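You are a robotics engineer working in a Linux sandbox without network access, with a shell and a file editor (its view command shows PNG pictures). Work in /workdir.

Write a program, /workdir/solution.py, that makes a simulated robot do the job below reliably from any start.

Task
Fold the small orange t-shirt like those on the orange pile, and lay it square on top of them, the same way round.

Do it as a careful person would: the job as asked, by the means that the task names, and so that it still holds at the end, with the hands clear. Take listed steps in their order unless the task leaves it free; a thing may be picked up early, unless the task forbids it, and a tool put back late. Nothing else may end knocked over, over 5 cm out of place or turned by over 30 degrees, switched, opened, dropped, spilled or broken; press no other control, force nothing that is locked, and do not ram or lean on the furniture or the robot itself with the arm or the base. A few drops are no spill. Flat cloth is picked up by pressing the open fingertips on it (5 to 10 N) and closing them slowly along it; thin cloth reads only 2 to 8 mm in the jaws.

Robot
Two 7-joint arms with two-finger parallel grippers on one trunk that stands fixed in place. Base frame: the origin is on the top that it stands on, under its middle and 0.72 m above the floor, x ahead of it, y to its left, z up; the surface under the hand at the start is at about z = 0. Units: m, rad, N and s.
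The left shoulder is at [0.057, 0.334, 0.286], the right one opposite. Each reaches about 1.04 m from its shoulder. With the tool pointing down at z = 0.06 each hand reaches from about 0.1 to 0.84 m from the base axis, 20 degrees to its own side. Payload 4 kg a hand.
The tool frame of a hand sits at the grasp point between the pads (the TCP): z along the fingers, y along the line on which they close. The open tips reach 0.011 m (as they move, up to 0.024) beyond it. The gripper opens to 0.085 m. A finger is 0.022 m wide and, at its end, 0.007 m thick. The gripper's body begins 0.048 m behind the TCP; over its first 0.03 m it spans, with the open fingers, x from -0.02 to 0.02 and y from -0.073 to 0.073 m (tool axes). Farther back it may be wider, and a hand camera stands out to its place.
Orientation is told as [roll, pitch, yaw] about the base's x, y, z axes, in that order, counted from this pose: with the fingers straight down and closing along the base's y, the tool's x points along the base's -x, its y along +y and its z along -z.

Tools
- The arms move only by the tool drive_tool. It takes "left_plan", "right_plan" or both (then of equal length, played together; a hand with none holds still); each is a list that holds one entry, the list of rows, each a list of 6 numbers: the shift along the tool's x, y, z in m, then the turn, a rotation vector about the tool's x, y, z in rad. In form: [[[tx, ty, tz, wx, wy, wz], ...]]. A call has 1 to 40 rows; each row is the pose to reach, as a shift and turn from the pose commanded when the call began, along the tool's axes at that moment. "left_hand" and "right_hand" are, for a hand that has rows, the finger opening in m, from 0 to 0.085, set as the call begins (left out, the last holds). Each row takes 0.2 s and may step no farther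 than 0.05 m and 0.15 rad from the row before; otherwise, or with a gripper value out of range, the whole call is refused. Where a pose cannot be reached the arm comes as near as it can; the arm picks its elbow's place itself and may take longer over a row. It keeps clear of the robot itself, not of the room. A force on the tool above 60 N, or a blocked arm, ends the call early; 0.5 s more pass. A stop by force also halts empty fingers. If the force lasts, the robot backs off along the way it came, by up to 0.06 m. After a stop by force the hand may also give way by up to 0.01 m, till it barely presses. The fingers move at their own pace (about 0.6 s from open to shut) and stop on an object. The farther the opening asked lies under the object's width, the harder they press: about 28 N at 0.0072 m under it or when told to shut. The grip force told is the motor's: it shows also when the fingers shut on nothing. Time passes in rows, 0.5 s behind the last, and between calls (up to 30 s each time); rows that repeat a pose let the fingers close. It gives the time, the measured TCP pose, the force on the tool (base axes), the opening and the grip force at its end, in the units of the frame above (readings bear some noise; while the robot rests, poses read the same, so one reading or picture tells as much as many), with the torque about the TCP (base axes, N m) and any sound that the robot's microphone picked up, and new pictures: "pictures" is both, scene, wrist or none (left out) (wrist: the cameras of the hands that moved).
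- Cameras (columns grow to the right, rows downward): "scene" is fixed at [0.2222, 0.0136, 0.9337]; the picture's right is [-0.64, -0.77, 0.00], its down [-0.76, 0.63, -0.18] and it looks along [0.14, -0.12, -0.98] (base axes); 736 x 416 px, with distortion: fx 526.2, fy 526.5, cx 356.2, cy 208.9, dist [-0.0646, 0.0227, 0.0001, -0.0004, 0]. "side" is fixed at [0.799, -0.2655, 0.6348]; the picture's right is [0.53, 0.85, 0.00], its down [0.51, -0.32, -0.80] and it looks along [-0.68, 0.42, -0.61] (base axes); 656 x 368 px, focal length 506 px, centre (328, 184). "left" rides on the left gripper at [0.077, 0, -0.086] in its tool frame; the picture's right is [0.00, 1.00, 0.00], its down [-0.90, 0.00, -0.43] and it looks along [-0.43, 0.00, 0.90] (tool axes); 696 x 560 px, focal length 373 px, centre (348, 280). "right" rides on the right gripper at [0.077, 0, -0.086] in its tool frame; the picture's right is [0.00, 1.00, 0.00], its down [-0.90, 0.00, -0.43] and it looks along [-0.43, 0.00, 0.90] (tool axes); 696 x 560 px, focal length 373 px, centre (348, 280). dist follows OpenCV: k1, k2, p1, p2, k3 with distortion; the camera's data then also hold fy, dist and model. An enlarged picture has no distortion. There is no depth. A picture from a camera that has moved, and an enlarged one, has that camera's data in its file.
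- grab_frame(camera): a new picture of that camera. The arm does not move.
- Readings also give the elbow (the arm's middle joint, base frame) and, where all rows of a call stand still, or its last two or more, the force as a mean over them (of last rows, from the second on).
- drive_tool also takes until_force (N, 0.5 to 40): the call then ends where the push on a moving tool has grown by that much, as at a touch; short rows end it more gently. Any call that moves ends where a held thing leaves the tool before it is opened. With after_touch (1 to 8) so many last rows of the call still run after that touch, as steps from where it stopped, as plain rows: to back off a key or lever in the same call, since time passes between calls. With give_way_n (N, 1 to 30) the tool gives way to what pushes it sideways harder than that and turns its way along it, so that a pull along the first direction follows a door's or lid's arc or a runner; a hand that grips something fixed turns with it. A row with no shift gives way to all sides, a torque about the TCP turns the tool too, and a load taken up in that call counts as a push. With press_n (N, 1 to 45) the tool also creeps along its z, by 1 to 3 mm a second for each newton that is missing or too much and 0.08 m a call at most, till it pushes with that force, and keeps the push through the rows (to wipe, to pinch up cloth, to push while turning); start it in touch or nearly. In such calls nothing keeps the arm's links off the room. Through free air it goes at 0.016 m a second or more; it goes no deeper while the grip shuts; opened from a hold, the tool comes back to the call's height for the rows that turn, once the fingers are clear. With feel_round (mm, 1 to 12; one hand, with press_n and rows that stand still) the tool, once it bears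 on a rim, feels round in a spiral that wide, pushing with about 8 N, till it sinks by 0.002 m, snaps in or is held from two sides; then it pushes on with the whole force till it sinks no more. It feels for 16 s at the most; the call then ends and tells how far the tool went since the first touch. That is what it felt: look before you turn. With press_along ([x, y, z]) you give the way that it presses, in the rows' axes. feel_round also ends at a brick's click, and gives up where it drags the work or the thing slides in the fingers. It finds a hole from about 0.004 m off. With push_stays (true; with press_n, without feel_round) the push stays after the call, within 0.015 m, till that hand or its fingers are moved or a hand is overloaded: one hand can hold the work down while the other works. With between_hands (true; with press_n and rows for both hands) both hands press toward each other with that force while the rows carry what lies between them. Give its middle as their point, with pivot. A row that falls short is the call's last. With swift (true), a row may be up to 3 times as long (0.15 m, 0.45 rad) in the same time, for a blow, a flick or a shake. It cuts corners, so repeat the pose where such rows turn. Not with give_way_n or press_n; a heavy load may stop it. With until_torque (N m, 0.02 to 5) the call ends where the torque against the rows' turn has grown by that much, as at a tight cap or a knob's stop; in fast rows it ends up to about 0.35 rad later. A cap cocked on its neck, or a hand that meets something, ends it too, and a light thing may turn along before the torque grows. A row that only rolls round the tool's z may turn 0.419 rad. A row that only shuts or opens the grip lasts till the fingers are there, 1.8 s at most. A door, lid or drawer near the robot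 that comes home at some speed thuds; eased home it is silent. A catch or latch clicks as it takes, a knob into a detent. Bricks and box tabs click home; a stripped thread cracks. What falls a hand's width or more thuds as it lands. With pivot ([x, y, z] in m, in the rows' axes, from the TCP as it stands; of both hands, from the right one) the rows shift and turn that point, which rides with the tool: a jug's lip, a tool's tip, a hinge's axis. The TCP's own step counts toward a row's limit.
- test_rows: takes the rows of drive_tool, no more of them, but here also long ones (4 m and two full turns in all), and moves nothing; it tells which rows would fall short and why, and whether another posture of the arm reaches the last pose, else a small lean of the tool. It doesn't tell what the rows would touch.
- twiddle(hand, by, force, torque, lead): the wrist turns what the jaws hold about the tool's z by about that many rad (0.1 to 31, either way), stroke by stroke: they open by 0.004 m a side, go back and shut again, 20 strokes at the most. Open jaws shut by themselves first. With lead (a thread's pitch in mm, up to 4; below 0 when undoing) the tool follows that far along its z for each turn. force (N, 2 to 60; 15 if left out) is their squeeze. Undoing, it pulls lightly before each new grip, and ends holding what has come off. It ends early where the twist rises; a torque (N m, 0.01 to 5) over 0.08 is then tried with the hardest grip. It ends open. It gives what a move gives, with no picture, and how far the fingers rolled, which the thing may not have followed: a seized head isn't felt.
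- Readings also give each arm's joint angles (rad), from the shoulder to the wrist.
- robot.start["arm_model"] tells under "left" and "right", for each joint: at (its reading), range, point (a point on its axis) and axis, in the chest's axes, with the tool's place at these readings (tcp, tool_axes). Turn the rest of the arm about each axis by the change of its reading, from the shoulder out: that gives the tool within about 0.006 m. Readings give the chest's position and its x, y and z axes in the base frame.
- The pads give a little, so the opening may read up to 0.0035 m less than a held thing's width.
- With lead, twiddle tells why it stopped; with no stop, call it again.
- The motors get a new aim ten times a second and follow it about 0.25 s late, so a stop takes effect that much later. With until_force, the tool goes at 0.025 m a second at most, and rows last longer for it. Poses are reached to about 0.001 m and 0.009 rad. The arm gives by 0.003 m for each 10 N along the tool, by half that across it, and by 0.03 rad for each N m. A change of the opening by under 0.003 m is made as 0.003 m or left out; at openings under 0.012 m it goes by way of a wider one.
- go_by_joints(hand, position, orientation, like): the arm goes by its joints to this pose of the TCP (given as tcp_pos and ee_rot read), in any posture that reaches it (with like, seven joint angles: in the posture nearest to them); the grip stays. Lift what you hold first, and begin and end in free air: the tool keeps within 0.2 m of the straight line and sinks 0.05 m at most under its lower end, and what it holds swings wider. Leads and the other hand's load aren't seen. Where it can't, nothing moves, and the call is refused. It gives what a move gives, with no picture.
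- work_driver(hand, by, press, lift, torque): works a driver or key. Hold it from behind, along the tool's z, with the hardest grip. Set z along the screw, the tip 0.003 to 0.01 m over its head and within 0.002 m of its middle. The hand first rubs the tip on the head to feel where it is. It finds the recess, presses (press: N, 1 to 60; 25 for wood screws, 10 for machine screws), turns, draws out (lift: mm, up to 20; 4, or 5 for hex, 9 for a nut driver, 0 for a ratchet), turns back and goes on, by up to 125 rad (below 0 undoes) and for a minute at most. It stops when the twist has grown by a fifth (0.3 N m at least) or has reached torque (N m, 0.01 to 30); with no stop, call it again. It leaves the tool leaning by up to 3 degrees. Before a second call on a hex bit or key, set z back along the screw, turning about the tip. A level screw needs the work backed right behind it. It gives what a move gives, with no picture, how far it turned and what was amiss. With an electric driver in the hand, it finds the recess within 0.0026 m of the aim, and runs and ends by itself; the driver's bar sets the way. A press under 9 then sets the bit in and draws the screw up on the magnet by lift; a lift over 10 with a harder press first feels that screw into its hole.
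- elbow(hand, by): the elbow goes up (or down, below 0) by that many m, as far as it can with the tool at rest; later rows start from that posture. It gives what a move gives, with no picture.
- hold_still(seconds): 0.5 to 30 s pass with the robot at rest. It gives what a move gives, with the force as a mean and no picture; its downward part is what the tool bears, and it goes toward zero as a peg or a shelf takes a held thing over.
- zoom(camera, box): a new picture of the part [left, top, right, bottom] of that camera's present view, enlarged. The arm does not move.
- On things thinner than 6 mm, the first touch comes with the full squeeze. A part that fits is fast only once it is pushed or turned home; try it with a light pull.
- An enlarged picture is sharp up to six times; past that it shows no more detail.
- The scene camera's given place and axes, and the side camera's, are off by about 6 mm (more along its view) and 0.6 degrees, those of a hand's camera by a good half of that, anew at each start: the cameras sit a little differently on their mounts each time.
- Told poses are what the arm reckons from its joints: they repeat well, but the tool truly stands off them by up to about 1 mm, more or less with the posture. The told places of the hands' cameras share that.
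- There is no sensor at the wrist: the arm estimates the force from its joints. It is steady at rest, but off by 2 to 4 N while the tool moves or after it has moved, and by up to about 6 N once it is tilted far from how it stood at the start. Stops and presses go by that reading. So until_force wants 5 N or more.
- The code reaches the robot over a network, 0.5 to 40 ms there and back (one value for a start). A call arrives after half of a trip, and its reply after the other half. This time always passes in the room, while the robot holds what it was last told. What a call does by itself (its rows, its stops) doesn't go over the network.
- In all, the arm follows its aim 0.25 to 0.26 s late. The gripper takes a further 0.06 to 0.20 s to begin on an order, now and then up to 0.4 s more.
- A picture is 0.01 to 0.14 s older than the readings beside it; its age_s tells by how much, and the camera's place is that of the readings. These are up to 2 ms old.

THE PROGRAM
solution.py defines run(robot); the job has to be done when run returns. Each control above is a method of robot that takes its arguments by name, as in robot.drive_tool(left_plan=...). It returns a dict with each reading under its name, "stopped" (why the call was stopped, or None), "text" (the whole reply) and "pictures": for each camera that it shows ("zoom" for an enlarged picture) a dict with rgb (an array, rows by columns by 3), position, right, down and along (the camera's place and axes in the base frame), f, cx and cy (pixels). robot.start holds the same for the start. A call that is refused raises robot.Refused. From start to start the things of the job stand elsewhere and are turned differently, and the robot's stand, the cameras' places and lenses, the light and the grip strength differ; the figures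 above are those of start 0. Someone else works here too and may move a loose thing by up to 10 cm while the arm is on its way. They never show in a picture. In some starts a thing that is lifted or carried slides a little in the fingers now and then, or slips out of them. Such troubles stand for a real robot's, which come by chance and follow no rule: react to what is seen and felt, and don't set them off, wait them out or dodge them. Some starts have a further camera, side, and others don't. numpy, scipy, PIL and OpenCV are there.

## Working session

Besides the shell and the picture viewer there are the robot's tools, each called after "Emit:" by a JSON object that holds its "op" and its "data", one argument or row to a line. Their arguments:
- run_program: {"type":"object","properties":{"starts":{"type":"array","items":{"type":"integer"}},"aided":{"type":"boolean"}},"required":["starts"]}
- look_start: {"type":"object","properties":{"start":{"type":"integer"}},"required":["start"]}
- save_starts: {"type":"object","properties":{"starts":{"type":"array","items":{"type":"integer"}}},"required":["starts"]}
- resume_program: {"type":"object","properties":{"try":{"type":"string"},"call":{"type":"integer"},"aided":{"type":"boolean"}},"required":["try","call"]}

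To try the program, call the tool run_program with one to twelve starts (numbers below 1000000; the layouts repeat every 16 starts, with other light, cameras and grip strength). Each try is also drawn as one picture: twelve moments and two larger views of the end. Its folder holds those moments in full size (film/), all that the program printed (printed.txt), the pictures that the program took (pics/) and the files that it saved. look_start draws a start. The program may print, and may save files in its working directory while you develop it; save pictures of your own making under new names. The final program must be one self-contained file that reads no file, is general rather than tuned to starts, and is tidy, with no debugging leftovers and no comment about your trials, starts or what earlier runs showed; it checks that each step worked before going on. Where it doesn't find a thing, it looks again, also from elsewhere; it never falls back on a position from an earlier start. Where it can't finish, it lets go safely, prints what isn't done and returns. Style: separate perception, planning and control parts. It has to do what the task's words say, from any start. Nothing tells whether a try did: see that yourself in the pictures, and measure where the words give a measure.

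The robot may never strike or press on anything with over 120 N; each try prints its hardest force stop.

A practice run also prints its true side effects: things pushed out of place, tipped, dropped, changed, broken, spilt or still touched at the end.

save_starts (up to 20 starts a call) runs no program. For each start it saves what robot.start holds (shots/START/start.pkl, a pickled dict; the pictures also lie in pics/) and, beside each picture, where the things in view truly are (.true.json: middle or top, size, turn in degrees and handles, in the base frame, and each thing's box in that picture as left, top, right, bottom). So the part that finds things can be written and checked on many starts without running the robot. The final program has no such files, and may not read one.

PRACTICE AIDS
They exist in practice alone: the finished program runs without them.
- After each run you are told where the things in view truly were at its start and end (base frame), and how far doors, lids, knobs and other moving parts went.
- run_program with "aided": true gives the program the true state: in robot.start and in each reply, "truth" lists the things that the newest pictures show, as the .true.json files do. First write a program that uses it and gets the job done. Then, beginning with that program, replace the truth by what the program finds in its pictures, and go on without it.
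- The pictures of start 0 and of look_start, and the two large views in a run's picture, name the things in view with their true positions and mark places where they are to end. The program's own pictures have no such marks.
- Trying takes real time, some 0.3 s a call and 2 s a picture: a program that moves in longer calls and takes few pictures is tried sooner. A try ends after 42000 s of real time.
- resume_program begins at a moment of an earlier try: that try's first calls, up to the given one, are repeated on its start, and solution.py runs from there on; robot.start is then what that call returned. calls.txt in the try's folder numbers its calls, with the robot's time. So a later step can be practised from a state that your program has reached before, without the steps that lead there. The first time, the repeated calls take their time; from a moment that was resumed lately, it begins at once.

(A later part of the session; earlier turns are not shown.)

```bash
cd /workdir/dev; cat s1_geo.py s2_see.py
```

```text
"""Folds the loose t-shirt like those on the pile and lays it on top of them.

The shirt is lifted and laid out until it lies flat on its face. Its sides are then folded in, its hem is
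brought up to its shoulders, and the packet is turned over onto the pile. Every step begins with a fresh
look, and the look decides which step comes next.
"""
import itertools
from collections import namedtuple
from functools import partial

import cv2
import numpy as np
from scipy import ndimage
from scipy.spatial.distance import cdist
from scipy.spatial.transform import Rotation

HANDS = ("left", "right")
OTHER = {"left": "right", "right": "left"}
TOOL_DOWN = np.diag([-1.0, 1.0, -1.0])
TIP = 0.024          # how far the shut fingertips reach beyond the TCP
MIRROR = np.array([-1.0, 1.0])


class Setback(Exception):
    """A step did not go as planned; the job goes on from a fresh look."""


# =========================================================================== geometry

def norm(v):
    return np.linalg.norm(v, axis=-1)


def unit(v):
    return np.asarray(v, float) / max(np.linalg.norm(v), 1e-9)


def heading(angle):
    return np.stack([np.cos(angle), np.sin(angle)], -1)


def angle_of(v):
    return np.arctan2(v[..., 1], v[..., 0])


def left_of(v):
    return np.array([-v[1], v[0]])


def wrap(angle):
    return (angle + np.pi) % (2 * np.pi) - np.pi


def excess(value, limit):
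    return np.maximum(0, value - limit)


def at_height(xy, z):
    xy = np.asarray(xy)[..., :2]
    return np.concatenate([xy, np.full(xy.shape[:-1] + (1,), z)], -1)


def evenly(polygon, spacing):
    """Points at even distances round a closed polygon."""
    closed = np.vstack([polygon, polygon[:1]])
    run = np.r_[0, np.cumsum(norm(np.diff(closed, axis=0)))]
    at = np.linspace(0, run[-1], max(8, int(run[-1] / spacing)), endpoint=False)
    return np.stack([np.interp(at, run, closed[:, i]) for i in (0, 1)], 1)


def disc(radius, spacing):
    """Points of a grid that fill a disc round the origin."""
    steps = np.arange(-int(radius / spacing), int(radius / spacing) + 1) * spacing
    points = np.array(list(itertools.product(steps, steps)))
    return points[norm(points) <= radius]


def sample(field, cells):
    """Values of a grid at places given in (row, column)."""
    flat = cells.astype(np.float32).reshape(-1, 2)
    grid = np.resize(flat, ((len(flat) + 1023) // 1024, 1024, 2))
    values = cv2.remap(field, grid[..., 1], grid[..., 0], cv2.INTER_LINEAR, borderMode=cv2.BORDER_REPLICATE)
    return values.ravel()[:len(flat)].reshape(cells.shape[:-1])


def behind_balls(origin, rays, centres, radii):
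    """Which unit rays from the origin meet one of the balls."""
    away = norm(centres - origin)
    apart = away > radii + 0.015
    limits = np.sqrt(away[apart] ** 2 - radii[apart] ** 2)
    return (rays @ (centres[apart] - origin).T > limits).any(-1)


class Frame:
    """A place and a turn on the table. On a shirt, x runs across it and y from its collar toward its hem."""

    def __init__(self, origin, angle):
        self.origin, self.angle = np.asarray(origin, float), float(angle)
        self.axes = heading(np.array([angle, angle + np.pi / 2]))

    def place(self, points):
        return np.asarray(points) @ self.axes + self.origin

    def local(self, points):
        return (np.asarray(points) - self.origin) @ self.axes.T


class Way:
    """A pose of the fingertips. At yaw 0 the fingers close along y and the camera stands out to -x;
    `lean` is the level direction toward which the fingers point, with the angle as its length.
    `step` is the longest row on the way to this pose."""

    def __init__(self, xy, z, yaw, lean=(0.0, 0.0), step=0.045):
        self.tip, self.yaw = np.array([xy[0], xy[1], z], float), float(yaw)
        self.lean, self.step = np.asarray(lean, float), step

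    @classmethod
    def of_tool(cls, tcp, axes):
        fingers = axes[:, 2]
        lean = unit(fingers[:2]) * np.arccos(np.clip(-fingers[2], -1, 1))
        upright = Rotation.from_rotvec([lean[1], -lean[0], 0]).as_matrix().T @ axes
        tip = tcp + TIP * fingers
        return cls(tip, tip[2], angle_of(-upright[:2, 0]), lean)

    def but(self, xy=None, z=None, yaw=None, lean=None, step=None):
        return Way(self.tip if xy is None else xy, self.tip[2] if z is None else z,
                   self.yaw if yaw is None else yaw, self.lean if lean is None else lean, step or self.step)

    def toward(self, other, share):
        tip = self.tip + share * (other.tip - self.tip)
        return Way(tip, tip[2], self.yaw + share * (other.yaw - self.yaw),
                   self.lean + share * (other.lean - self.lean))

    def rows_to(self, other):
        lean, spin = norm(other.lean - self.lean), abs(other.yaw - self.yaw)
        shift = norm(other.tip - self.tip) + TIP * lean
        turn = np.hypot(spin, lean) + 0.3 * min(lean, spin)
        return max(1, int(np.ceil(max(shift / other.step, turn / 0.14))))


def tool_poses(ways):
    """TCP positions and tool axes of a list of poses."""
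    lean = np.array([[w.lean[1], -w.lean[0], 0.0] for w in ways])
    spin = np.array([[0.0, 0.0, w.yaw] for w in ways])
    axes = (Rotation.from_rotvec(lean) * Rotation.from_rotvec(spin)).as_matrix() @ TOOL_DOWN
    return np.array([w.tip for w in ways]) - TIP * axes[:, :, 2], axes


def in_rows(routes):
    """Cuts routes of equal length, each beginning with its starting pose, into rows played together."""
    rows = {hand: [] for hand in routes}
    for k in range(1, len(next(iter(routes.values())))):
        count = max(route[k - 1].rows_to(route[k]) for route in routes.values())
        for hand, route in routes.items():
            rows[hand] += [route[k - 1].toward(route[k], (i + 1) / count) for i in range(count)]
    return rows


def fingertip_drop(opening):
    """How much less far the fingertips reach at this opening than when shut."""
    swing = (opening / 2 - 0.0053) / 0.057
    return 0.057 * (1 - np.sqrt(1 - swing ** 2))


class Shape:
    """A region of the plane given by its outline, with its signed distance (below 0 inside)."""
    CELL = 0.002

    def __init__(self, outline):
        outline = np.asarray(outline, float)
        area = cv2.contourArea(outline.astype(np.float32), oriented=True)
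        self.outline, self.area = (outline, area) if area > 0 else (outline[::-1], -area)
        self.corner = outline.min(0) - 0.1
        mask = np.zeros(((outline.max(0) + 0.1 - self.corner) / self.CELL).astype(int), np.uint8)
        cv2.fillPoly(mask, [np.round((outline - self.corner)[:, ::-1] / self.CELL * 16).astype(np.int32)], 1, shift=4)
        self.middle = self.corner + np.argwhere(mask).mean(0) * self.CELL
        field = ndimage.distance_transform_edt(1 - mask) - ndimage.distance_transform_edt(mask)
        self.field = (ndimage.gaussian_filter(field - 0.5 * np.sign(field) + 0.5, 0.7) * self.CELL).astype(np.float32)

    def distance(self, points):
        return sample(self.field, (np.asarray(points) - self.corner) / self.CELL)

    def sides(self, tolerance, hull=False):
        """The outline as straight pieces (start, end), counter-clockwise."""
        points = self.outline.astype(np.float32)
        points = cv2.approxPolyDP(cv2.convexHull(points) if hull else points, tolerance, True)[:, 0].astype(float)
        return list(zip(points, np.roll(points, -1, 0)))

    def tips(self):
        """The corners that stand out: (point, outward direction, sharpness from 0.5 to 1)."""
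        edge, ring = evenly(self.outline, 0.004), heading(np.linspace(0, 2 * np.pi, 48, endpoint=False))
        outside = np.mean([np.clip(0.5 + self.distance(edge[:, None] + r * ring) / 0.008, 0, 1)
                           for r in (0.02, 0.035, 0.05)], 0)
        sharpness = outside.mean(1)
        peaks = (sharpness == ndimage.maximum_filter1d(sharpness, 21, mode="wrap")) & (sharpness > 0.52)
        return [(edge[i], unit(outside[i] @ ring), sharpness[i]) for i in np.flatnonzero(peaks)]


# =========================================================================== perception: pictures

UNSEEN, THING, TABLE, CLOTH, WHITE = range(5)
CELL, MAP_CORNER, MAP_SIZE = 0.002, np.array([-0.4, -0.9]), (650, 900)
MAP = (MAP_CORNER + CELL * np.moveaxis(np.indices(MAP_SIZE), 0, -1)).astype(np.float32)


def distance_to(mask):
    """How many cells each cell lies from the mask."""
    return cv2.distanceTransform((~mask).astype(np.uint8), cv2.DIST_L2, 5)


def map_mask(polygon):
    mask = np.zeros(MAP_SIZE, np.uint8)
    cv2.fillPoly(mask, [np.round((polygon - MAP_CORNER)[:, ::-1] / CELL).astype(np.int32)], 1)
    return mask > 0


def label_pixels(rgb, hidden):
    """Sorts pixels by how their colour differs from the table's, which is the cool one in the picture.
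    Where the red is overexposed, it is taken to be the cloth's if the green and the blue fit."""
    colour = cv2.GaussianBlur(rgb.astype(np.float32), (0, 0), 0.8) + 4
    red, yellow = np.moveaxis(np.log(colour[..., :2] / colour[..., 1:]), -1, 0)
    warmth = cv2.GaussianBlur(red + yellow, (0, 0), 1.5)
    cool = (warmth < 0.3) & (colour[..., 1] > 40) & ~hidden
    if cool.sum() < 2000:
        return np.full(hidden.shape, UNSEEN, np.uint8)
    red, yellow = red - np.percentile(red[cool], 35), yellow - np.median(yellow[cool])
    glaring = colour[..., 0] > 249
    guessed = glaring & (red < 0.7) & (yellow > 0.35) & (colour[..., 1] < 0.95 * np.percentile(colour[cool][:, 1], 80))
    red[guessed] = 0.7
    parts = ndimage.label(ndimage.binary_opening((red > 0.53) & (yellow > 0.3) & ~hidden))[0]
    core, around = np.zeros_like(hidden), np.zeros_like(hidden)
    for index in np.flatnonzero(np.bincount(parts.ravel())[1:] > 300) + 1:
        part = parts == index
        ring = (np.abs(distance_to(part) - 18) < 12) & (parts == 0) & ~hidden
        sure = guessed[part].mean() < 0.5 or distance_to(~part).max() > 22
        if sure and 0.58 < red[part].mean() < 0.97 and cool[ring].sum() > 0.45 * ring.sum() + 100:
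            core, around = core | part, around | (ring & cool)
    if not core.any():
        return np.full(hidden.shape, UNSEEN, np.uint8)
    table, away = np.median(colour[around], 0), distance_to(core)
    white = colour[..., 0] > max(0.85 * np.median(colour[core][:, 0]), 1.35 * table[0])
    white = (white & (red > np.median(red[around]) + 0.1) & (yellow < 0.33)) | (glaring & (colour[..., 2] > 225))
    labels = np.full(hidden.shape, THING, np.uint8)
    warmer = warmth - np.median(warmth[around])
    labels[(-0.45 < warmer) & (warmer < 0.11) & (colour[..., 1] > 0.35 * table[1])] = TABLE
    labels[ndimage.binary_opening(white) & (away < 20)] = WHITE
    labels[(red > np.median(red[core]) - 0.26) & (yellow > 0.25) & (away < 4)] = CLOTH
    labels[hidden] = UNSEEN
    return labels


class View:
    """One picture with its pixels labelled; what the robot itself hides counts as unseen."""

    def __init__(self, picture, centres, radii):
        self.picture, self.position = picture, np.array(picture["position"], float)
        self.axes = np.array([picture[name] for name in ("right", "down", "along")], float)
        rows, columns = picture["rgb"].shape[:2]
        v, u = np.mgrid[1.5:rows:4, 1.5:columns:4]
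        rays = at_height(np.stack([u - picture["cx"], v - picture["cy"]], -1), picture["f"]) @ self.axes
        hidden = behind_balls(self.position, rays / norm(rays)[..., None], centres, radii)
        self.labels = label_pixels(picture["rgb"], np.kron(hidden, np.ones((4, 4)))[:rows, :columns] > 0)

    def labels_at(self, points, z):
        """The labels of a grid of points on the level at this height."""
        picture = self.picture
        seen = (at_height(points, z) - self.position) @ self.axes.T
        depth = np.maximum(seen[..., 2], 1e-3)
        x, y = np.clip(seen[..., 0] / depth, -1.2, 1.2), np.clip(seen[..., 1] / depth, -1.2, 1.2)
        if picture.get("dist") is not None:
            k1, k2, p1, p2, k3 = (list(picture["dist"]) + [0.0] * 5)[:5]
            r = x * x + y * y
            radial = 1 + r * (k1 + r * (k2 + r * k3))
            x, y = (x * radial + 2 * p1 * x * y + p2 * (r + 2 * x * x),
                    y * radial + p1 * (r + 2 * y * y) + 2 * p2 * x * y)
        u = np.where(seen[..., 2] > 0.02, picture["cx"] + picture["f"] * x, -9)
        v = picture["cy"] + picture.get("fy", picture["f"]) * y
        return cv2.remap(self.labels, u.astype(np.float32), v.astype(np.float32), cv2.INTER_NEAREST)

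    def onto_level(self, points, z):
        """Where points are seen to lie on the level at this height."""
        rays = points - self.position
        return (self.position + rays * (z - self.position[2]) / rays[..., 2:])[..., :2]


def from_above(views, z=0.004, pile=None):
    """A map of labels from some views, the first ones counting first. The pile's cloth is left out."""
    labels = np.zeros(MAP_SIZE, np.uint8)
    for view in views:
        seen = view.labels_at(MAP, z)
        if pile is not None:
            rim = pile.box.rim(0.012)
            shadow = np.vstack([rim, view.onto_level(at_height(rim, pile.top), z)]).astype(np.float32)
            seen[map_mask(cv2.convexHull(shadow)[:, 0]) & (seen >= CLOTH)] = THING
        labels = np.where(labels == UNSEEN, seen, labels)
    return labels


class Patch:
    """A piece of orange cloth on a map: its shape, where it runs out of sight and where its print shows."""

    def __init__(self, cells, labels):
        self.shape = Shape(MAP_CORNER + CELL * cells)
        self.cut = MAP_CORNER + CELL * cells[distance_to(labels == UNSEEN)[tuple(cells.T)] < 3]
        self.whole = len(self.cut) < 4
        inside = map_mask(self.shape.outline)
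        marks, count = ndimage.label(inside & (labels != CLOTH) & (labels != UNSEEN))
        white = ndimage.sum(labels == WHITE, marks, np.arange(1, count + 1)) * CELL ** 2
        shows = count > 0 and white.max() > 1e-4
        self.print_at = MAP[marks == 1 + np.argmax(white)].mean(0).astype(float) if shows else None


def patches_on(labels, parted=False):
    """The pieces of cloth on a map, the largest first. With `parted`, those that only touch count as two."""
    cloth = labels == CLOTH
    near_print = distance_to((labels == WHITE) & (distance_to(cloth) < 3)) < 18
    closed = distance_to(distance_to(cloth) > 18) > 18
    mask = ndimage.binary_opening(ndimage.binary_fill_holes(cloth | (closed & near_print)), iterations=2)
    if parted:
        cores = ndimage.label(distance_to(~mask) > 0.06 / CELL)[0]
        nearest = cores[tuple(ndimage.distance_transform_edt(cores == 0, return_indices=True)[1])]
        mask &= ndimage.maximum_filter(nearest, 3) == ndimage.minimum_filter(nearest, 3)
    outlines = cv2.findContours(mask.astype(np.uint8), cv2.RETR_EXTERNAL, cv2.CHAIN_APPROX_NONE)[0]
    outlines = sorted(outlines, key=cv2.contourArea, reverse=True)[:4]
    return [Patch(o[:, 0, ::-1], labels) for o in outlines if cv2.contourArea(o) * CELL ** 2 > 0.004]


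class TableTop:
    """Where the table is known to be free, but for the shirt itself."""

    def __init__(self):
        self.bare, self.free = np.zeros(MAP_SIZE, bool), np.zeros(MAP_SIZE, bool)
        self.to_rim = self.to_things = None

    def update(self, labels, shirt=None):
        free = labels == TABLE
        self.bare = np.where(free | (labels == THING), cv2.medianBlur(free.astype(np.uint8), 9) > 0, self.bare)
        if shirt is not None:
            free |= distance_to(map_mask(shirt.shape.outline)) < 6
        self.free = np.where(labels == UNSEEN, self.free, free)
        top = self.extent()
        smooth = (cv2.medianBlur(self.free.astype(np.uint8), 9) > 0) & top
        self.to_rim = (distance_to(~smooth) - distance_to(smooth)) * np.float32(CELL)
        self.to_things = distance_to(~smooth & (distance_to(~top) > 10)) * np.float32(CELL)

    def extent(self):
        """The whole top: the hull of the largest bare piece, without spurs that run onto things beyond its edge."""
        pieces = ndimage.label(self.bare)[0]
        piece = ndimage.binary_fill_holes(self.bare & (pieces == np.argmax(np.bincount(pieces[self.bare], minlength=1))))
        points = MAP[piece & (distance_to(distance_to(~piece) > 0.04 / CELL) < 0.06 / CELL)]
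        return map_mask(cv2.convexHull(points)[:, 0]) if len(points) else piece

    def room(self, points):
        """How far points are from anything else and from the table's edge; below 0 where it is not free."""
        return sample(self.to_rim, (np.asarray(points) - MAP_CORNER) / CELL)

    def clearance(self, points):
        """How far points are from the other things on the table."""
        return sample(self.to_things, (np.asarray(points) - MAP_CORNER) / CELL)


# =========================================================================== perception: folded shirts

class Box:
    """The rectangle that a folded shirt fills. Its frame lies at the middle of the collar end."""
    COLLAR = 0.012       # how far the collar's tips stand out of that end

    def __init__(self, shape, angle):
        edge = evenly(shape.outline, 0.003)
        directions = angle_of(np.roll(edge, -6, 0) - np.roll(edge, 6, 0))
        for window in (0.35, 0.2, 0.12, 0.12):
            off = wrap(4 * (directions - angle)) / 4
            angle += np.average(off, weights=np.exp(-(off / window) ** 2) + 1e-9)
        frame, steps = Frame(shape.middle, angle), np.arange(-0.32, 0.32, 0.001)
        inside = shape.distance(frame.place(np.stack(np.meshgrid(steps, steps, indexing="ij"), -1))) < 0
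        (left, right), (top, bottom) = self.usual_ends(inside.T, steps), self.usual_ends(inside, steps)
        self.frame = Frame(frame.place([(left + right) / 2, top - self.COLLAR]), angle)
        self.width, self.length = right - left, bottom - top + self.COLLAR
        self.middle = self.frame.place([0, self.length / 2])
        self.inside = evenly(self.rim(-0.022), 0.005)
        self.filled = float(np.mean(shape.distance(evenly(self.rim(-0.018), 0.005)) < 0))
        self.sticks_out = float(self.beyond(edge).max())

    @staticmethod
    def usual_ends(lines, steps):
        lines = lines[lines.sum(1) > 0.6 * np.percentile(lines.sum(1)[lines.any(1)], 70)]
        return np.median(steps[lines.argmax(1)]), np.median(steps[::-1][lines[:, ::-1].argmax(1)])

    def rim(self, margin=0.0):
        x = self.width / 2 + margin
        top = -margin + (self.COLLAR if margin < 0 else 0)
        return self.frame.place([[-x, top], [x, top], [x, self.length + margin], [-x, self.length + margin]])

    def beyond(self, points):
        """How far points lie outside."""
        half = np.array([self.width, self.length]) / 2
        return (np.abs(self.frame.local(points) - [0, half[1]]) - half).max(-1)


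def folded_box(patch):
    """The box of a folded shirt whose print shows, or None if the patch is no such thing. The print lies nearer to
    the fold than to the collar."""
    if patch.print_at is None:
        return None
    corners = cv2.boxPoints(cv2.minAreaRect(patch.shape.outline.astype(np.float32))).astype(float)
    along = max(map(unit, corners - np.roll(corners, 1, 0)), key=lambda side: side @ (patch.print_at - patch.shape.middle))
    box = Box(patch.shape, angle_of(along) - np.pi / 2)
    return box if box.filled > 0.85 and box.sticks_out < 0.04 and box.width < box.length < 0.32 else None


class Pile:
    """The pile of folded shirts, measured from two views taken side by side."""

    def __init__(self, views, near):
        prints = [self.patch(view, 0.0, near).print_at for view in views]
        if any(point is None for point in prints):
            raise Setback("the print on the pile does not show")
        slopes = [(view.position[:2] - point) / view.position[2] for view, point in zip(views, prints)]
        apart = slopes[0] - slopes[1]
        self.top = float(np.clip((prints[1] - prints[0]) @ apart / (apart @ apart), 0.01, 0.2))
        self.print_at = prints[0] + self.top * slopes[0]
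        self.seen = self.patch(views[0], self.top - 0.01, near)
        self.box = folded_box(self.seen)

    @staticmethod
    def patch(view, z, near):
        found = [p for p in patches_on(from_above([view], z), parted=True) if norm(p.shape.middle - near) < 0.2]
        if not found:
            raise Setback("the pile is not where it was")
        return min(found, key=lambda p: norm(p.shape.middle - near) + (p.print_at is None))


# =========================================================================== perception: the loose shirt

# The shirt's pattern, in m: across from its middle, and down from the collar's tips.
HALF_PATTERN = [(0.0, 0.016), (0.03, 0.012), (0.052, 0.0), (0.066, 0.011), (0.155, 0.049), (0.2, 0.069),
                (0.25, 0.1), (0.2, 0.184), (0.16, 0.172), (0.157, 0.433)]
PATTERN = np.array(HALF_PATTERN + [(-x, y) for x, y in HALF_PATTERN[:0:-1]])
LENGTH, HALF_WIDTH = 0.433, 0.158
PRINT_SHIFT = -0.015    # where its print lies along the pile, from that of the shirts below, when it lies square
FLAT = Shape(PATTERN)
RIM = evenly(FLAT.outline, 0.005)
COLLAR_RIM = RIM[(np.abs(RIM[:, 0]) < 0.1) & (RIM[:, 1] < 0.1)]
TOP_RIM = RIM[(np.abs(RIM[:, 0]) < 0.15) & (RIM[:, 1] < 0.1)]
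HEM_RIM = RIM[RIM[:, 1] > LENGTH - 0.06]
BODY_RIM = RIM[(np.abs(RIM[:, 0]) < 0.13) | (RIM[:, 1] > 0.2)]


def fitted(shape, rim, frame, reach=0.012):
    """The frame, near the given one, in which these points of a rim lie best on the outline."""
    for scale in np.geomspace(reach, 0.005, 8):
        points = frame.place(rim)
        slope = np.stack([shape.distance(points + d) - shape.distance(points - d) for d in 0.002 * np.eye(2)], 1) / 0.004
        middle, off = points.mean(0), shape.distance(points)
        lever = (points - middle)[:, ::-1] * MIRROR
        weights = 1 / (1 + (off / scale) ** 2)
        rates = np.column_stack([slope, (lever * slope).sum(1)]) * weights[:, None]
        step = np.linalg.solve(rates.T @ rates + np.diag([0.3, 0.3, 0.003]), -rates.T @ (off * weights))
        frame = Frame(Frame(middle + step[:2], step[2]).place(frame.origin - middle), frame.angle + step[2])
    return frame


def agreement(shape, points, tolerance):
    """The share of the points that lie on the outline."""
    return np.exp(-(shape.distance(points) / tolerance) ** 2).mean(-1)


def onto_outline(shape, point, direction, reach):
    """Where a line that comes from outside along this direction meets the outline near the point, or None."""
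    line = point + np.outer(np.arange(-reach, reach, 0.001), direction)
    inside = shape.distance(line) < 0
    return line[np.argmax(inside)] if inside.any() and not inside[0] else None


# A part of the shirt that shows in its outline: how sure that is, the pattern's frame there, and pairs of spots by
# which to take it, each given on the table and on the pattern.
Part = namedtuple("Part", "score frame handles")
NO_PART = Part(0.0, None, [])


def find_collar(shape):
    """The collar with the shoulders on either side of it."""
    edge = evenly(shape.outline, 0.004)
    before, after = np.roll(edge, 14, 0), np.roll(edge, -14, 0)
    frames = [Frame((a + b) / 2, angle_of(b - a)) for a, b in zip(before, after)]
    rough = agreement(shape, np.array([frame.place(COLLAR_RIM - [0, 0.003]) for frame in frames]), 0.007)
    peaks = np.flatnonzero(rough == ndimage.maximum_filter1d(rough, 15, mode="wrap"))
    found = []
    for i, squeeze in itertools.product(peaks[np.argsort(-rough[peaks])][:6], ([1.0, 1.0], [0.88, 1.0])):
        rim = COLLAR_RIM * squeeze
        frame = fitted(shape, rim, frames[i], 0.007)
        notch, *tips = shape.distance(frame.place(np.array([[0, 0.008], [-0.05, 0.008], [0.05, 0.008]]) * squeeze))
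        score = squeeze[0] * agreement(shape, frame.place(rim), 0.004) * np.clip((notch - max(tips)) / 0.007, 0, 1)
        handles = shoulder_handles(shape, frame)
        if handles:
            found.append(Part(score * np.interp(np.abs(handles[0][1, :, 0]).mean(), (0.08, 0.13), (0.6, 1)), frame, handles))
    return max(found, key=lambda part: part.score, default=NO_PART)


def collar_by_body(shape, frame):
    """The collar of a shirt that lies nearly flat in this frame, however rumpled the collar itself is."""
    frame = fitted(shape, TOP_RIM, frame, 0.025)
    handles = shoulder_handles(shape, frame)
    return Part(0.5, frame, handles) if handles else NO_PART


def shoulder_handles(shape, frame):
    return [np.stack(pair, 1) for pair in itertools.product(*(shoulder_spots(shape, frame, side) for side in (-1, 1)))]


def shoulder_spots(shape, frame, side):
    """Spots just inside a shoulder's edge, the first as far out as that edge runs true; each with its pattern point."""
    found = []
    for x in np.arange(0.08, 0.165, 0.01):
        point = np.array([side * x, np.interp(x, *np.transpose(HALF_PATTERN[:6]))])
        edge = onto_outline(shape, frame.place(point), frame.axes[1], 0.008 + 0.3 * (x - 0.06))
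        if edge is None:
            break
        found.append((edge + 0.009 * frame.axes[1], point + [0, 0.009]))
    return found[:max(1, len(found) - 2)][::-4]


def find_hem(shape):
    """The hem with its two corners."""
    found = []
    for (a, _, _), (b, _, _) in itertools.permutations(shape.tips(), 2):
        frame = Frame(Frame((a + b) / 2, angle_of(b - a)).place([0, -LENGTH]), angle_of(b - a))
        if abs(norm(b - a) - 2 * HALF_WIDTH + 0.01) < 0.035 and frame.local(shape.middle)[1] < LENGTH - 0.08:
            frame = fitted(shape, HEM_RIM, frame)
            points = np.array([[-1], [1]]) * [HALF_WIDTH - 0.014, 0] + [0, LENGTH - 0.008]
            corners = [corner_spot(shape, frame, point) for point in points]
            score = agreement(shape, frame.place(HEM_RIM), 0.012) * min(fit for _, fit in corners)
            found.append(Part(score, frame, [(np.array([spot for spot, _ in corners]), points)]))
    return max(found, key=lambda part: part.score, default=NO_PART)


def corner_spot(shape, frame, point):
    """Where a point of the pattern lies when the rim near it is fitted by itself, and how well that fits."""
    rim = RIM[norm(RIM - point) < 0.05]
    frame = fitted(shape, rim, frame, 0.02)
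    return frame.place(point), agreement(shape, frame.place(rim), 0.006)


def body_frame(shape, parts):
    """The frame in which the shirt's body fits its outline best, and how far that outline is off."""
    frames = [fitted(shape, BODY_RIM, part.frame, 0.02) for part in parts if part.score > 0.2]
    found = [(frame, np.percentile(np.abs(shape.distance(frame.place(BODY_RIM))), 93)) for frame in frames]
    return min(found, key=lambda fit: fit[1], default=(None, np.inf))


def sleeve_end(shape, frame, side):
    """The point of a sleeve that lies farthest out and not too far from the shoulder, in the shirt's frame."""
    edge = frame.local(shape.outline)
    edge = edge[edge[:, 1] < 0.22]
    return edge[np.argmax(side * edge[:, 0] - 0.15 * np.abs(edge[:, 1] - 0.08) - 0.2 * excess(edge[:, 1], 0.12))]


def half_folded(shape, angle, side, crease):
    """For a shirt with this side folded in: its frame, and its crease's distance from the middle as a line over y."""
    rim = BODY_RIM[side * BODY_RIM[:, 0] < 0.06]
    frame = fitted(shape, rim, Frame(Frame(shape.middle, angle).place([0.04 * side, -0.21]), angle), 0.025)
    heights = np.linspace(0.07, 0.39, 7)
    edge = [onto_outline(shape, frame.place([side * crease, y]), -side * frame.axes[0], 0.028) for y in heights]
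    if agreement(shape, frame.place(rim), 0.012) < 0.65 or any(point is None for point in edge):
        return None
    return frame, np.polyfit(heights, np.abs(frame.local(edge)[:, 0]), 1)


def end_points(shape, box, margin):
    """Two points on the end of a folded shirt that is away from its collar, this far from its sides; in the box's frame."""
    points = []
    for side in (-1, 1):
        rim = onto_outline(shape, box.frame.place([side * box.width / 2, box.length - 0.04]), -side * box.frame.axes[0], 0.03)
        x = (side * box.width / 2 if rim is None else box.frame.local(rim)[0]) - side * margin
        end = onto_outline(shape, box.frame.place([x, box.length]), -box.frame.axes[1], 0.04)
        points.append([x, box.length if end is None else box.frame.local(end)[1]])
    return np.array(points)
```

```bash
cd /workdir/dev; cat s4_plan.py
```

```text
# =========================================================================== planning: laying the shirt out

BODY = np.vstack([RIM[::5], [p for p in disc(0.35, 0.04) + [0, LENGTH / 2] if FLAT.distance(p) < -0.015]])
# The way down on which hanging cloth stays taut: the way still to go and the height, as shares of its length,
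# and the share of the drag still to come.
DESCENT = ((1.0, 1.04, 1.0), (0.83, 0.94, 0.88), (0.65, 0.81, 0.7), (0.42, 0.63, 0.42), (0.13, 0.31, 0.18),
           (0.02, 0.09, 0.06), (0.0, 0.0, 0.0))
SHOULDERS = np.array([[-0.14, 0.052], [0.14, 0.052]])
FRONT = 0.22         # how far ahead the hands keep where they carry cloth past the robot
LET_GO = 0.012       # the fingertips' height over the cloth's bed when they open


class Hold:
    """Where to pinch the shirt, and the room that it takes when laid from there. `ends` and `cover` are given in
    the frame of the lay, whose y runs from the hands to the cloth's tail. `pattern` is that frame on the pattern,
    where that is known; `final` tells that the shirt should come to lie flat on its face; `outward` is the direction
    of the corner that a single hand takes; `seat` is the height at which the spots lie."""

    def __init__(self, kind, spots, span, cover, drop, drag, pattern=None, final=False, cost=0.0, outward=None, seat=0.0):
        self.kind, self.spots, self.cover, self.drop, self.drag = kind, np.array(spots), cover, drop, drag
        self.pattern, self.final, self.cost, self.outward, self.seat = pattern, final, cost, outward, seat
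        self.ends = np.array([[-span / 2, 0], [span / 2, 0]])[:len(spots)]

    @classmethod
    def by_pattern(cls, kind, spots, points, final):
        if left_of(points[1] - points[0]) @ (FLAT.middle - points[0]) < 0:
            spots, points = spots[::-1], points[::-1]
        frame = Frame(points.mean(0), angle_of(points[1] - points[0]))
        cover, span = frame.local(BODY), max(norm(spots[1] - spots[0]), norm(points[1] - points[0]))
        drooping = excess(SHOULDERS[1, 0], np.abs(points[:, 0])).sum()
        return cls(kind, spots, span, cover, cover[:, 1].max(), 0.05, frame, final, 60 * drooping)

    @classmethod
    def by_tip(cls, spot, outward, seat=0.0):
        return cls("tip", [spot], 0.0, trapezium(0.1, 0.26, 0.47), 0.5, 0.15, outward=outward, seat=seat)

    @classmethod
    def by_ends(cls, spots):
        span = norm(spots[1] - spots[0])
        drop = np.interp(span, (0.34, 0.46), (0.42, 0.33))
        return cls("ends", spots, span, trapezium(span + 0.06, 0.25, drop - 0.02), drop, 0.12)


def trapezium(near_width, far_width, length):
    return np.array([(across * np.interp(y, (0, length), (near_width, far_width)), y)
                     for across in np.linspace(-0.5, 0.5, 9) for y in np.linspace(-0.03, length, 11)])


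def final_holds(kind, part, face_up):
    """The holds from which the shirt is laid on its face."""
    return [Hold.by_pattern(kind, spots, points * (MIRROR if face_up else 1), True) for spots, points in part.handles]


def passing_holds(kind, part):
    """Holds from which the shirt is laid either side up, to be taken by its shoulders next."""
    return [Hold.by_pattern(kind, spots, points * side, False) for spots, points in part.handles for side in (1, MIRROR)]


def blind_holds(shape, last_ends, hangs):
    """Holds at corners of a shirt whose lie is not understood, best first. It is hung by one corner and laid, which
    brings another corner to its far end; once both ends are true corners, it is taken by the two. `hangs` tells how
    often in a row it has hung by one corner."""
    tips = [(point - 0.014 * outward, outward, sharp) for point, outward, sharp in shape.tips()]
    held = lambda spot: any(norm(spot - end) < 0.06 for end in last_ends)
    found = []
    for spot, outward, sharp in tips:
        far = norm(spot - (last_ends[0] if hangs and last_ends else shape.middle))
        found.append((sharp + 0.7 * far - 0.2 * held(spot), [Hold.by_tip(spot, outward)]))
    least_span, least_sharp = (0.43, 0.66) if hangs == 1 else (0.35, 0.62)
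    for (a, _, sharp_a), (b, _, sharp_b) in itertools.combinations(tips if hangs else [], 2):
        if norm(a - b) > least_span and min(sharp_a, sharp_b) > least_sharp:
            found.append((sharp_a + sharp_b + 1.5 * norm(a - b), [Hold.by_ends([a, b]), Hold.by_ends([b, a])]))
    return [holds for _, holds in sorted(found, key=lambda choice: -choice[0])]


def taut_descent(drop, drag, comb=0.0):
    """The way down for cloth that hangs this far: (way still to go, height over its bed). The open fingers then go
    on by `comb`, to smooth the pleat that they held."""
    return [(way * drop + pull * drag, height * drop) for way, height, pull in DESCENT] + [(-comb, 0.0)]


def carry_routes(hands, spots, ends, tail, descent, middle, lines=None, seat=0.0, bed=0.0, lean=(0.0, 0.0)):
    """Routes that lift cloth by these spots till it hangs free, and lay it down with the hands ending at `ends`
    and the cloth behind them in the direction `tail`. `lines` are a single hand's yaw before and after."""
    order = np.array([1 if hand == "left" else -1 for hand in hands]) * (len(hands) - 1)
    if lines is None:
        lines = [wrap(angle_of(order @ pair) - np.pi / 2) + np.pi / 2 for pair in (spots, ends)]
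    spans = norm(spots[0] - spots[-1]), norm(ends[0] - ends[-1])
    start, end, drop = spots.mean(0), ends.mean(0), descent[0][1]
    lifted, hung = start + 0.7 * (middle - start), end + tail * descent[0][0]
    stations = [(start, seat, 0.0), (start + 0.25 * (middle - start), seat + 0.35 * drop, 0.0), (lifted, seat + drop, 0.0)]
    count = max(2, int(np.ceil(abs(lines[1] - lines[0]) / 0.5)))
    stations += [(lifted + share * (hung - lifted), drop + max(seat, bed) + 0.04, share)
                 for share in np.arange(1, count + 1) / count]
    stations += [(end + tail * way, bed + LET_GO + height, 1.0) for way, height in descent]
    routes = {hand: [] for hand in hands}
    for centre, z, share in stations:
        line, span = np.interp(share, (0, 1), lines), np.interp(share, (0, 1), spans)
        tips = centre + np.outer(order, span / 2 * heading(line))
        if 0 < share < 1:
            tips[:, 0] += min(0.12, max(excess(FRONT, tips[:, 0]) * (np.abs(tips[:, 1]) < 0.48)))
        for hand, tip in zip(hands, tips):
            routes[hand].append(Way(tip, z, line, lean))
    return routes


def free_origins(table):
    origins = MAP[::10, ::10].reshape(-1, 2)
    return origins[table.room(origins) > 0.015].astype(float)


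def cramped(table, points):
    """A rough cost of pinching so near to the table's edge or to other things."""
    return (excess(0.035, table.room(points)) ** 2 + excess(0.055, table.clearance(points)) ** 2) / 0.014 ** 2


def hemmed_in(table, points):
    """A milder cost that keeps the hands well away from both where there is room."""
    return 0.5 * excess(0.12, table.room(points)) + 30 * excess(0.085, table.clearance(points))


def overlap(table, points):
    """A rough cost of cloth coming to lie at these points."""
    return np.clip(1 - table.room(points) / 0.03, 0, 2.5) ** 2


def brushing(table, points):
    """A further cost where cloth at these points would drag other things along."""
    return 0.3 * (table.clearance(points) < 0.02)


def blocked(planner, points):
    """A rough cost of the robot standing where cloth should lie."""
    return (excess(0.005, planner.beside_robot(points).min(0)) / 0.012) ** 2


def shoulder_cost(planner, spots, joints):
    """What it would cost to lift the shirt by these spots, with the hands either way round."""
    plans = [planner.plan({hand: route[:2] for hand, route in carry_routes(
        hands, spots, spots, np.zeros(2), taut_descent(0.38, 0.0), spots.mean(0)).items()}, joints, EASY)
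        for hands in itertools.permutations(HANDS)]
    return sum(0.4 * plan.cost if plan else 5.0 for plan in plans) + 10 * (not any(plans))


def lay_candidates(hold, middle, planner, joints, sites):
    """Places on the table for the shirt, with the routes that lay it there. A final lay goes to one of the sites."""
    table, far = planner.table, hold.cover[hold.cover[:, 1] > 0.8 * hold.drop]
    if hold.final:
        places = [(site.frame.angle + hold.pattern.angle, site.frame.place([hold.pattern.origin]), site.cost) for site in sites]
    else:
        places = [(angle, free_origins(table), 0.0) for angle in np.arange(24) * np.pi / 12]
    found = []
    for angle, origins, cost in places:
        turn = Frame((0, 0), angle)
        placed = lambda points: origins + turn.place(points)[:, None]
        ends, hung = placed(hold.ends), placed(hold.ends + [0, hold.drop + hold.drag])
        cost = cost + 0.02 * overlap(table, placed(far + [0, hold.drag])).sum(0)
        cost += hold.cost + (cramped(table, ends) + hemmed_in(table, ends)).sum(0)
        if not hold.final:
            cost += 0.1 * overlap(table, placed(hold.cover)).sum(0) + blocked(planner, placed(hold.cover))
            cost += brushing(table, placed(np.vstack([hold.cover, far + [0, 0.7 * hold.drag]]))).sum(0)
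        if hold.pattern is None:
            reach = np.minimum(*[planner.strain(hand, placed(far[::3])) for hand in HANDS])
            cost += np.minimum(6, reach + 0.3 * cramped(table, placed(far[::3]))).mean(0)
        elif not hold.final:
            shoulders = placed(hold.pattern.local(SHOULDERS))
            cost += (cramped(table, shoulders).sum(0) + 0.3 * overlap(table, placed(hold.pattern.local(COLLAR_RIM[::8]))).sum(0)
                     + sum(np.minimum(5, planner.pair_strain(*pair)) for pair in (shoulders, shoulders[::-1])))
        for hands in itertools.permutations(HANDS, len(hold.spots)):
            if len(hands) == 1:
                total = cost + sum(weight * planner.strain(hands[0], points[0])
                                   for weight, points in ((1, hold.spots), (1, ends), (0.5, hung)))
                lines = [(angle_of(hold.outward), angle_of(hold.outward) + wrap(angle + spin - angle_of(hold.outward)))
                         for spin in (np.pi / 2, np.pi)]
            else:
                left, right = hands.index("left"), hands.index("right")
                total = cost + sum(weight * planner.pair_strain(points[left], points[right])
                                   for weight, points in ((1, hold.spots), (1, ends), (0.5, hung)))
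                lines = [None]
            i, sequel = np.argmin(total), None
            if hold.pattern is not None and not hold.final:
                sequel = partial(shoulder_cost, planner, shoulders[:, i], joints)
            for line in lines:
                routes = carry_routes(hands, hold.spots, ends[:, i], turn.axes[1], taut_descent(hold.drop, hold.drag),
                                      middle, line, hold.seat)
                spin = routes[hands[0]][-1].yaw - routes[hands[0]][0].yaw
                found.append(Candidate(total[i] + 0.1 * (len(hands) * spin) ** 2, routes, sequel))
    return found


# =========================================================================== planning: folding

SLEEVE, SIDE_HEM = np.array([0.225, 0.103]), np.array([HALF_WIDTH - 0.008, LENGTH - 0.016])
SIDES = np.array([[-1.0, 0.0], [1.0, 0.0]])
# The way over a fold on which the cloth stays taut without being dragged: the distance before the crease and the
# height, as shares of the flap's length. The fingers open before the last of these.
ARC = ((0.85, 0.22), (0.6, 0.5), (0.15, 0.75), (-0.2, 0.7), (-0.6, 0.36), (-0.88, 0.08), (-1.0, 0.0), (-1.0, 0.3))
# How much of a flap's length the pinch and the crease take up: of the first side, the second side and the hem.
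FIRST_CREEP, SECOND_CREEP, HEM_CREEP = 0.022, 0.014, 0.027
TUCK = 0.009         # and how much more of a sleeve that has hung down and lies tucked in
LAY_CREEP = 0.02     # how much farther than the fingers the pinched cloth comes to lie
HEM_SHORT = 0.08     # how much shorter than the packet its hem's layer hangs
PACKET_DRAG = 0.075  # how far the packet trails as it is laid
HEM_MARGIN = 0.015   # how far from its sides the strip is taken by the hem
PACKET_MARGIN = 0.03  # and the packet by its fold

Site = namedtuple("Site", "cost frame")


class Folder:
    """Plans the folds that give the shirt the size of those on the pile, and the move onto it. The shirt is folded
    narrower at its hem, which spreads when the packet hangs."""

    def __init__(self, planner, pile, joints):
        self.planner, self.pile, self.joints = planner, pile, joints
        self.creases = pile.box.width / 2 + np.array([0.0, -0.008])     # from the middle, at the sleeve and the hem
        self.width, self.length = self.creases.sum(), pile.box.length - 0.003

    def fold(self, spots, landings, bed):
        """Takes edges up at these spots and over to where they are to land."""
        routes = []
        for spot, landing in zip(spots, landings):
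            half, yaw = (spot - landing) / 2, angle_of(spot - landing) + np.pi / 2
            routes.append([Way(spot, 0.0, yaw)] + [
                Way(landing + half * (1 + way), (bed + LET_GO) * min(1, 1.5 - way) + height * norm(half), yaw, step=0.035)
                for way, height in ARC])
        return self.planner.best([Candidate(0.1 * sum(map(self.planner.strain, hands, spots)), dict(zip(hands, routes)))
                                  for hands in itertools.permutations(HANDS)], self.joints, TIGHT)

    def side(self, frame, points, creases, creep=FIRST_CREEP):
        """Folds the side with these points in, along a line that passes them this far from the shirt's middle.
        A sleeve that lies at the table's edge is taken farther in."""
        points, side = points.copy(), np.sign(points[0, 0])
        inward = np.outer(np.arange(0.0, excess(abs(points[0, 0]), 0.19) + 0.001, 0.005), [-side, 0.0])
        points[0] += inward[np.argmin(cramped(self.planner.table, frame.place(points[0] + inward)) + 40 * norm(inward))]
        landings = np.column_stack([side * (2 * creases + creep) - points[:, 0], points[:, 1]])
        return self.fold(frame.place(points), frame.place(landings), 0.003)

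    def side_of(self, shape, frame, side, tucked, first_crease=None):
        """Folds a side in by its sleeve and its hem corner; the second one at an even distance from the first."""
        points = np.array([sleeve_end(shape, frame, side) - [0.011 * side, 0],
                           frame.local(corner_spot(shape, frame, SIDE_HEM * [side, 1])[0])])
        tuck = np.array([TUCK * tucked, 0.0])
        if first_crease is None:
            return self.side(frame, points, self.creases, FIRST_CREEP + tuck)
        off = np.polyval(first_crease, points[:, 1]) - self.creases
        return self.side(frame, points, self.creases - np.clip(0.5 * off, -0.008, 0.008), SECOND_CREEP + tuck)

    def hem(self, frame, points):
        """Folds the strip's lower half up by these points of its hem, or by points beside them."""
        plans = []
        for wider in (0.0, -0.005, 0.008):
            spots = points + SIDES * wider - [0, THIN.inset]
            landings = spots * [1, -1] + [0, 2 * self.length + HEM_CREEP]
            plans += filter(None, [self.fold(frame.place(spots), frame.place(landings), 0.008)])
            if plans and plans[-1].cost < EASY:
                break
        return min(plans, key=lambda plan: plan.cost, default=None)

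    def transfer(self, frame, length, points):
        """Takes the packet by these points of its fold, or a little farther apart, and lays it face up on the pile.
        The way down is that for the hem's layer, which is the shorter one and comes to lie underneath."""
        box, descent, candidates = self.pile.box, taut_descent(length - HEM_SHORT, PACKET_DRAG, 0.022), []
        descent.insert(0, (descent[0][0] + 0.02, length - 0.012))
        for hands, wider in itertools.product(itertools.permutations(HANDS), (0.0, 0.01)):
            spots = points + SIDES * wider - [0, THICK.inset]
            ends = box.frame.place(spots * MIRROR + [0, (box.length - length) / 2 - LAY_CREEP])
            candidates.append(Candidate(150 * wider, carry_routes(
                hands, frame.place(spots), ends, -box.frame.axes[1], descent,
                frame.place([0, length / 2]), bed=self.pile.top + 0.02, lean=-THICK.tilt * frame.axes[1])))
        plan = self.planner.best(candidates, self.joints, TIGHT)
        if plan:
            plan.grip = THICK
        return plan

    def cost(self, frame, limit):
        """What the folds and the move to the pile would cost the arms, for a shirt lying flat in this frame."""
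        steps = [partial(self.side, frame, np.array([SLEEVE, SIDE_HEM]) * side, self.creases) for side in (1, MIRROR)]
        steps += [partial(self.hem, frame, SIDES * (self.creases[1] - HEM_MARGIN) + [0, LENGTH + 0.015]),
                  partial(self.transfer, frame, self.length, SIDES * (self.width / 2 - PACKET_MARGIN) + [0, self.length])]
        cost = 0.0
        for step in steps[::-1]:
            plan = step()
            if plan is None or plan.cost > limit:
                return np.inf
            cost += plan.cost
        return cost

    def sites(self, limit):
        """The best places at which to lay the shirt flat for folding."""
        table, strain, origins = self.planner.table, self.planner.pair_strain, free_origins(self.planner.table)
        pairs = [np.array([SLEEVE - [0.02, 0], SIDE_HEM]) * side for side in (1, MIRROR)]
        pairs += [SIDES * (self.width / 2 - HEM_MARGIN) + [0, y] for y in (LENGTH, 2 * self.length + HEM_CREEP - LENGTH)]
        weights, rough = np.where(np.abs(BODY[:, 0]) > HALF_WIDTH + 0.02, 0.03, 0.12), []
        for angle in np.arange(48) * np.pi / 24:
            placed = lambda points: origins + Frame((0, 0), angle).place(points)[:, None]
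            room = weights @ overlap(table, placed(BODY)) + 0.5 * cramped(table, placed(np.vstack(pairs))).sum(0)
            room += blocked(self.planner, placed(np.clip(RIM[::3], -0.2, [0.2, LENGTH])))
            room += 20 * weights @ brushing(table, placed(BODY))
            cost = room + 0.3 * sum(np.minimum(strain(a, b), strain(b, a)) for a, b in map(placed, pairs))
            cost += 2 * np.cos(angle) ** 2 + 3 * excess(np.cos(angle - self.pile.box.frame.angle), 0.3)
            for _ in range(3):
                i = np.argmin(cost)
                rough.append((cost[i], room[i], Frame(origins[i], angle)))
                cost = np.where(norm(origins - origins[i]) < 0.035, np.inf, cost)
        found = []
        for cost, room, frame in sorted(rough, key=lambda place: place[0])[:60]:
            if len(found) > 15 or (len(found) > 5 and cost > min(site.cost for site in found) + 3):
                break
            found += [site for site in [Site(room + self.cost(frame, limit), frame)] if np.isfinite(site.cost)]
        return found
```

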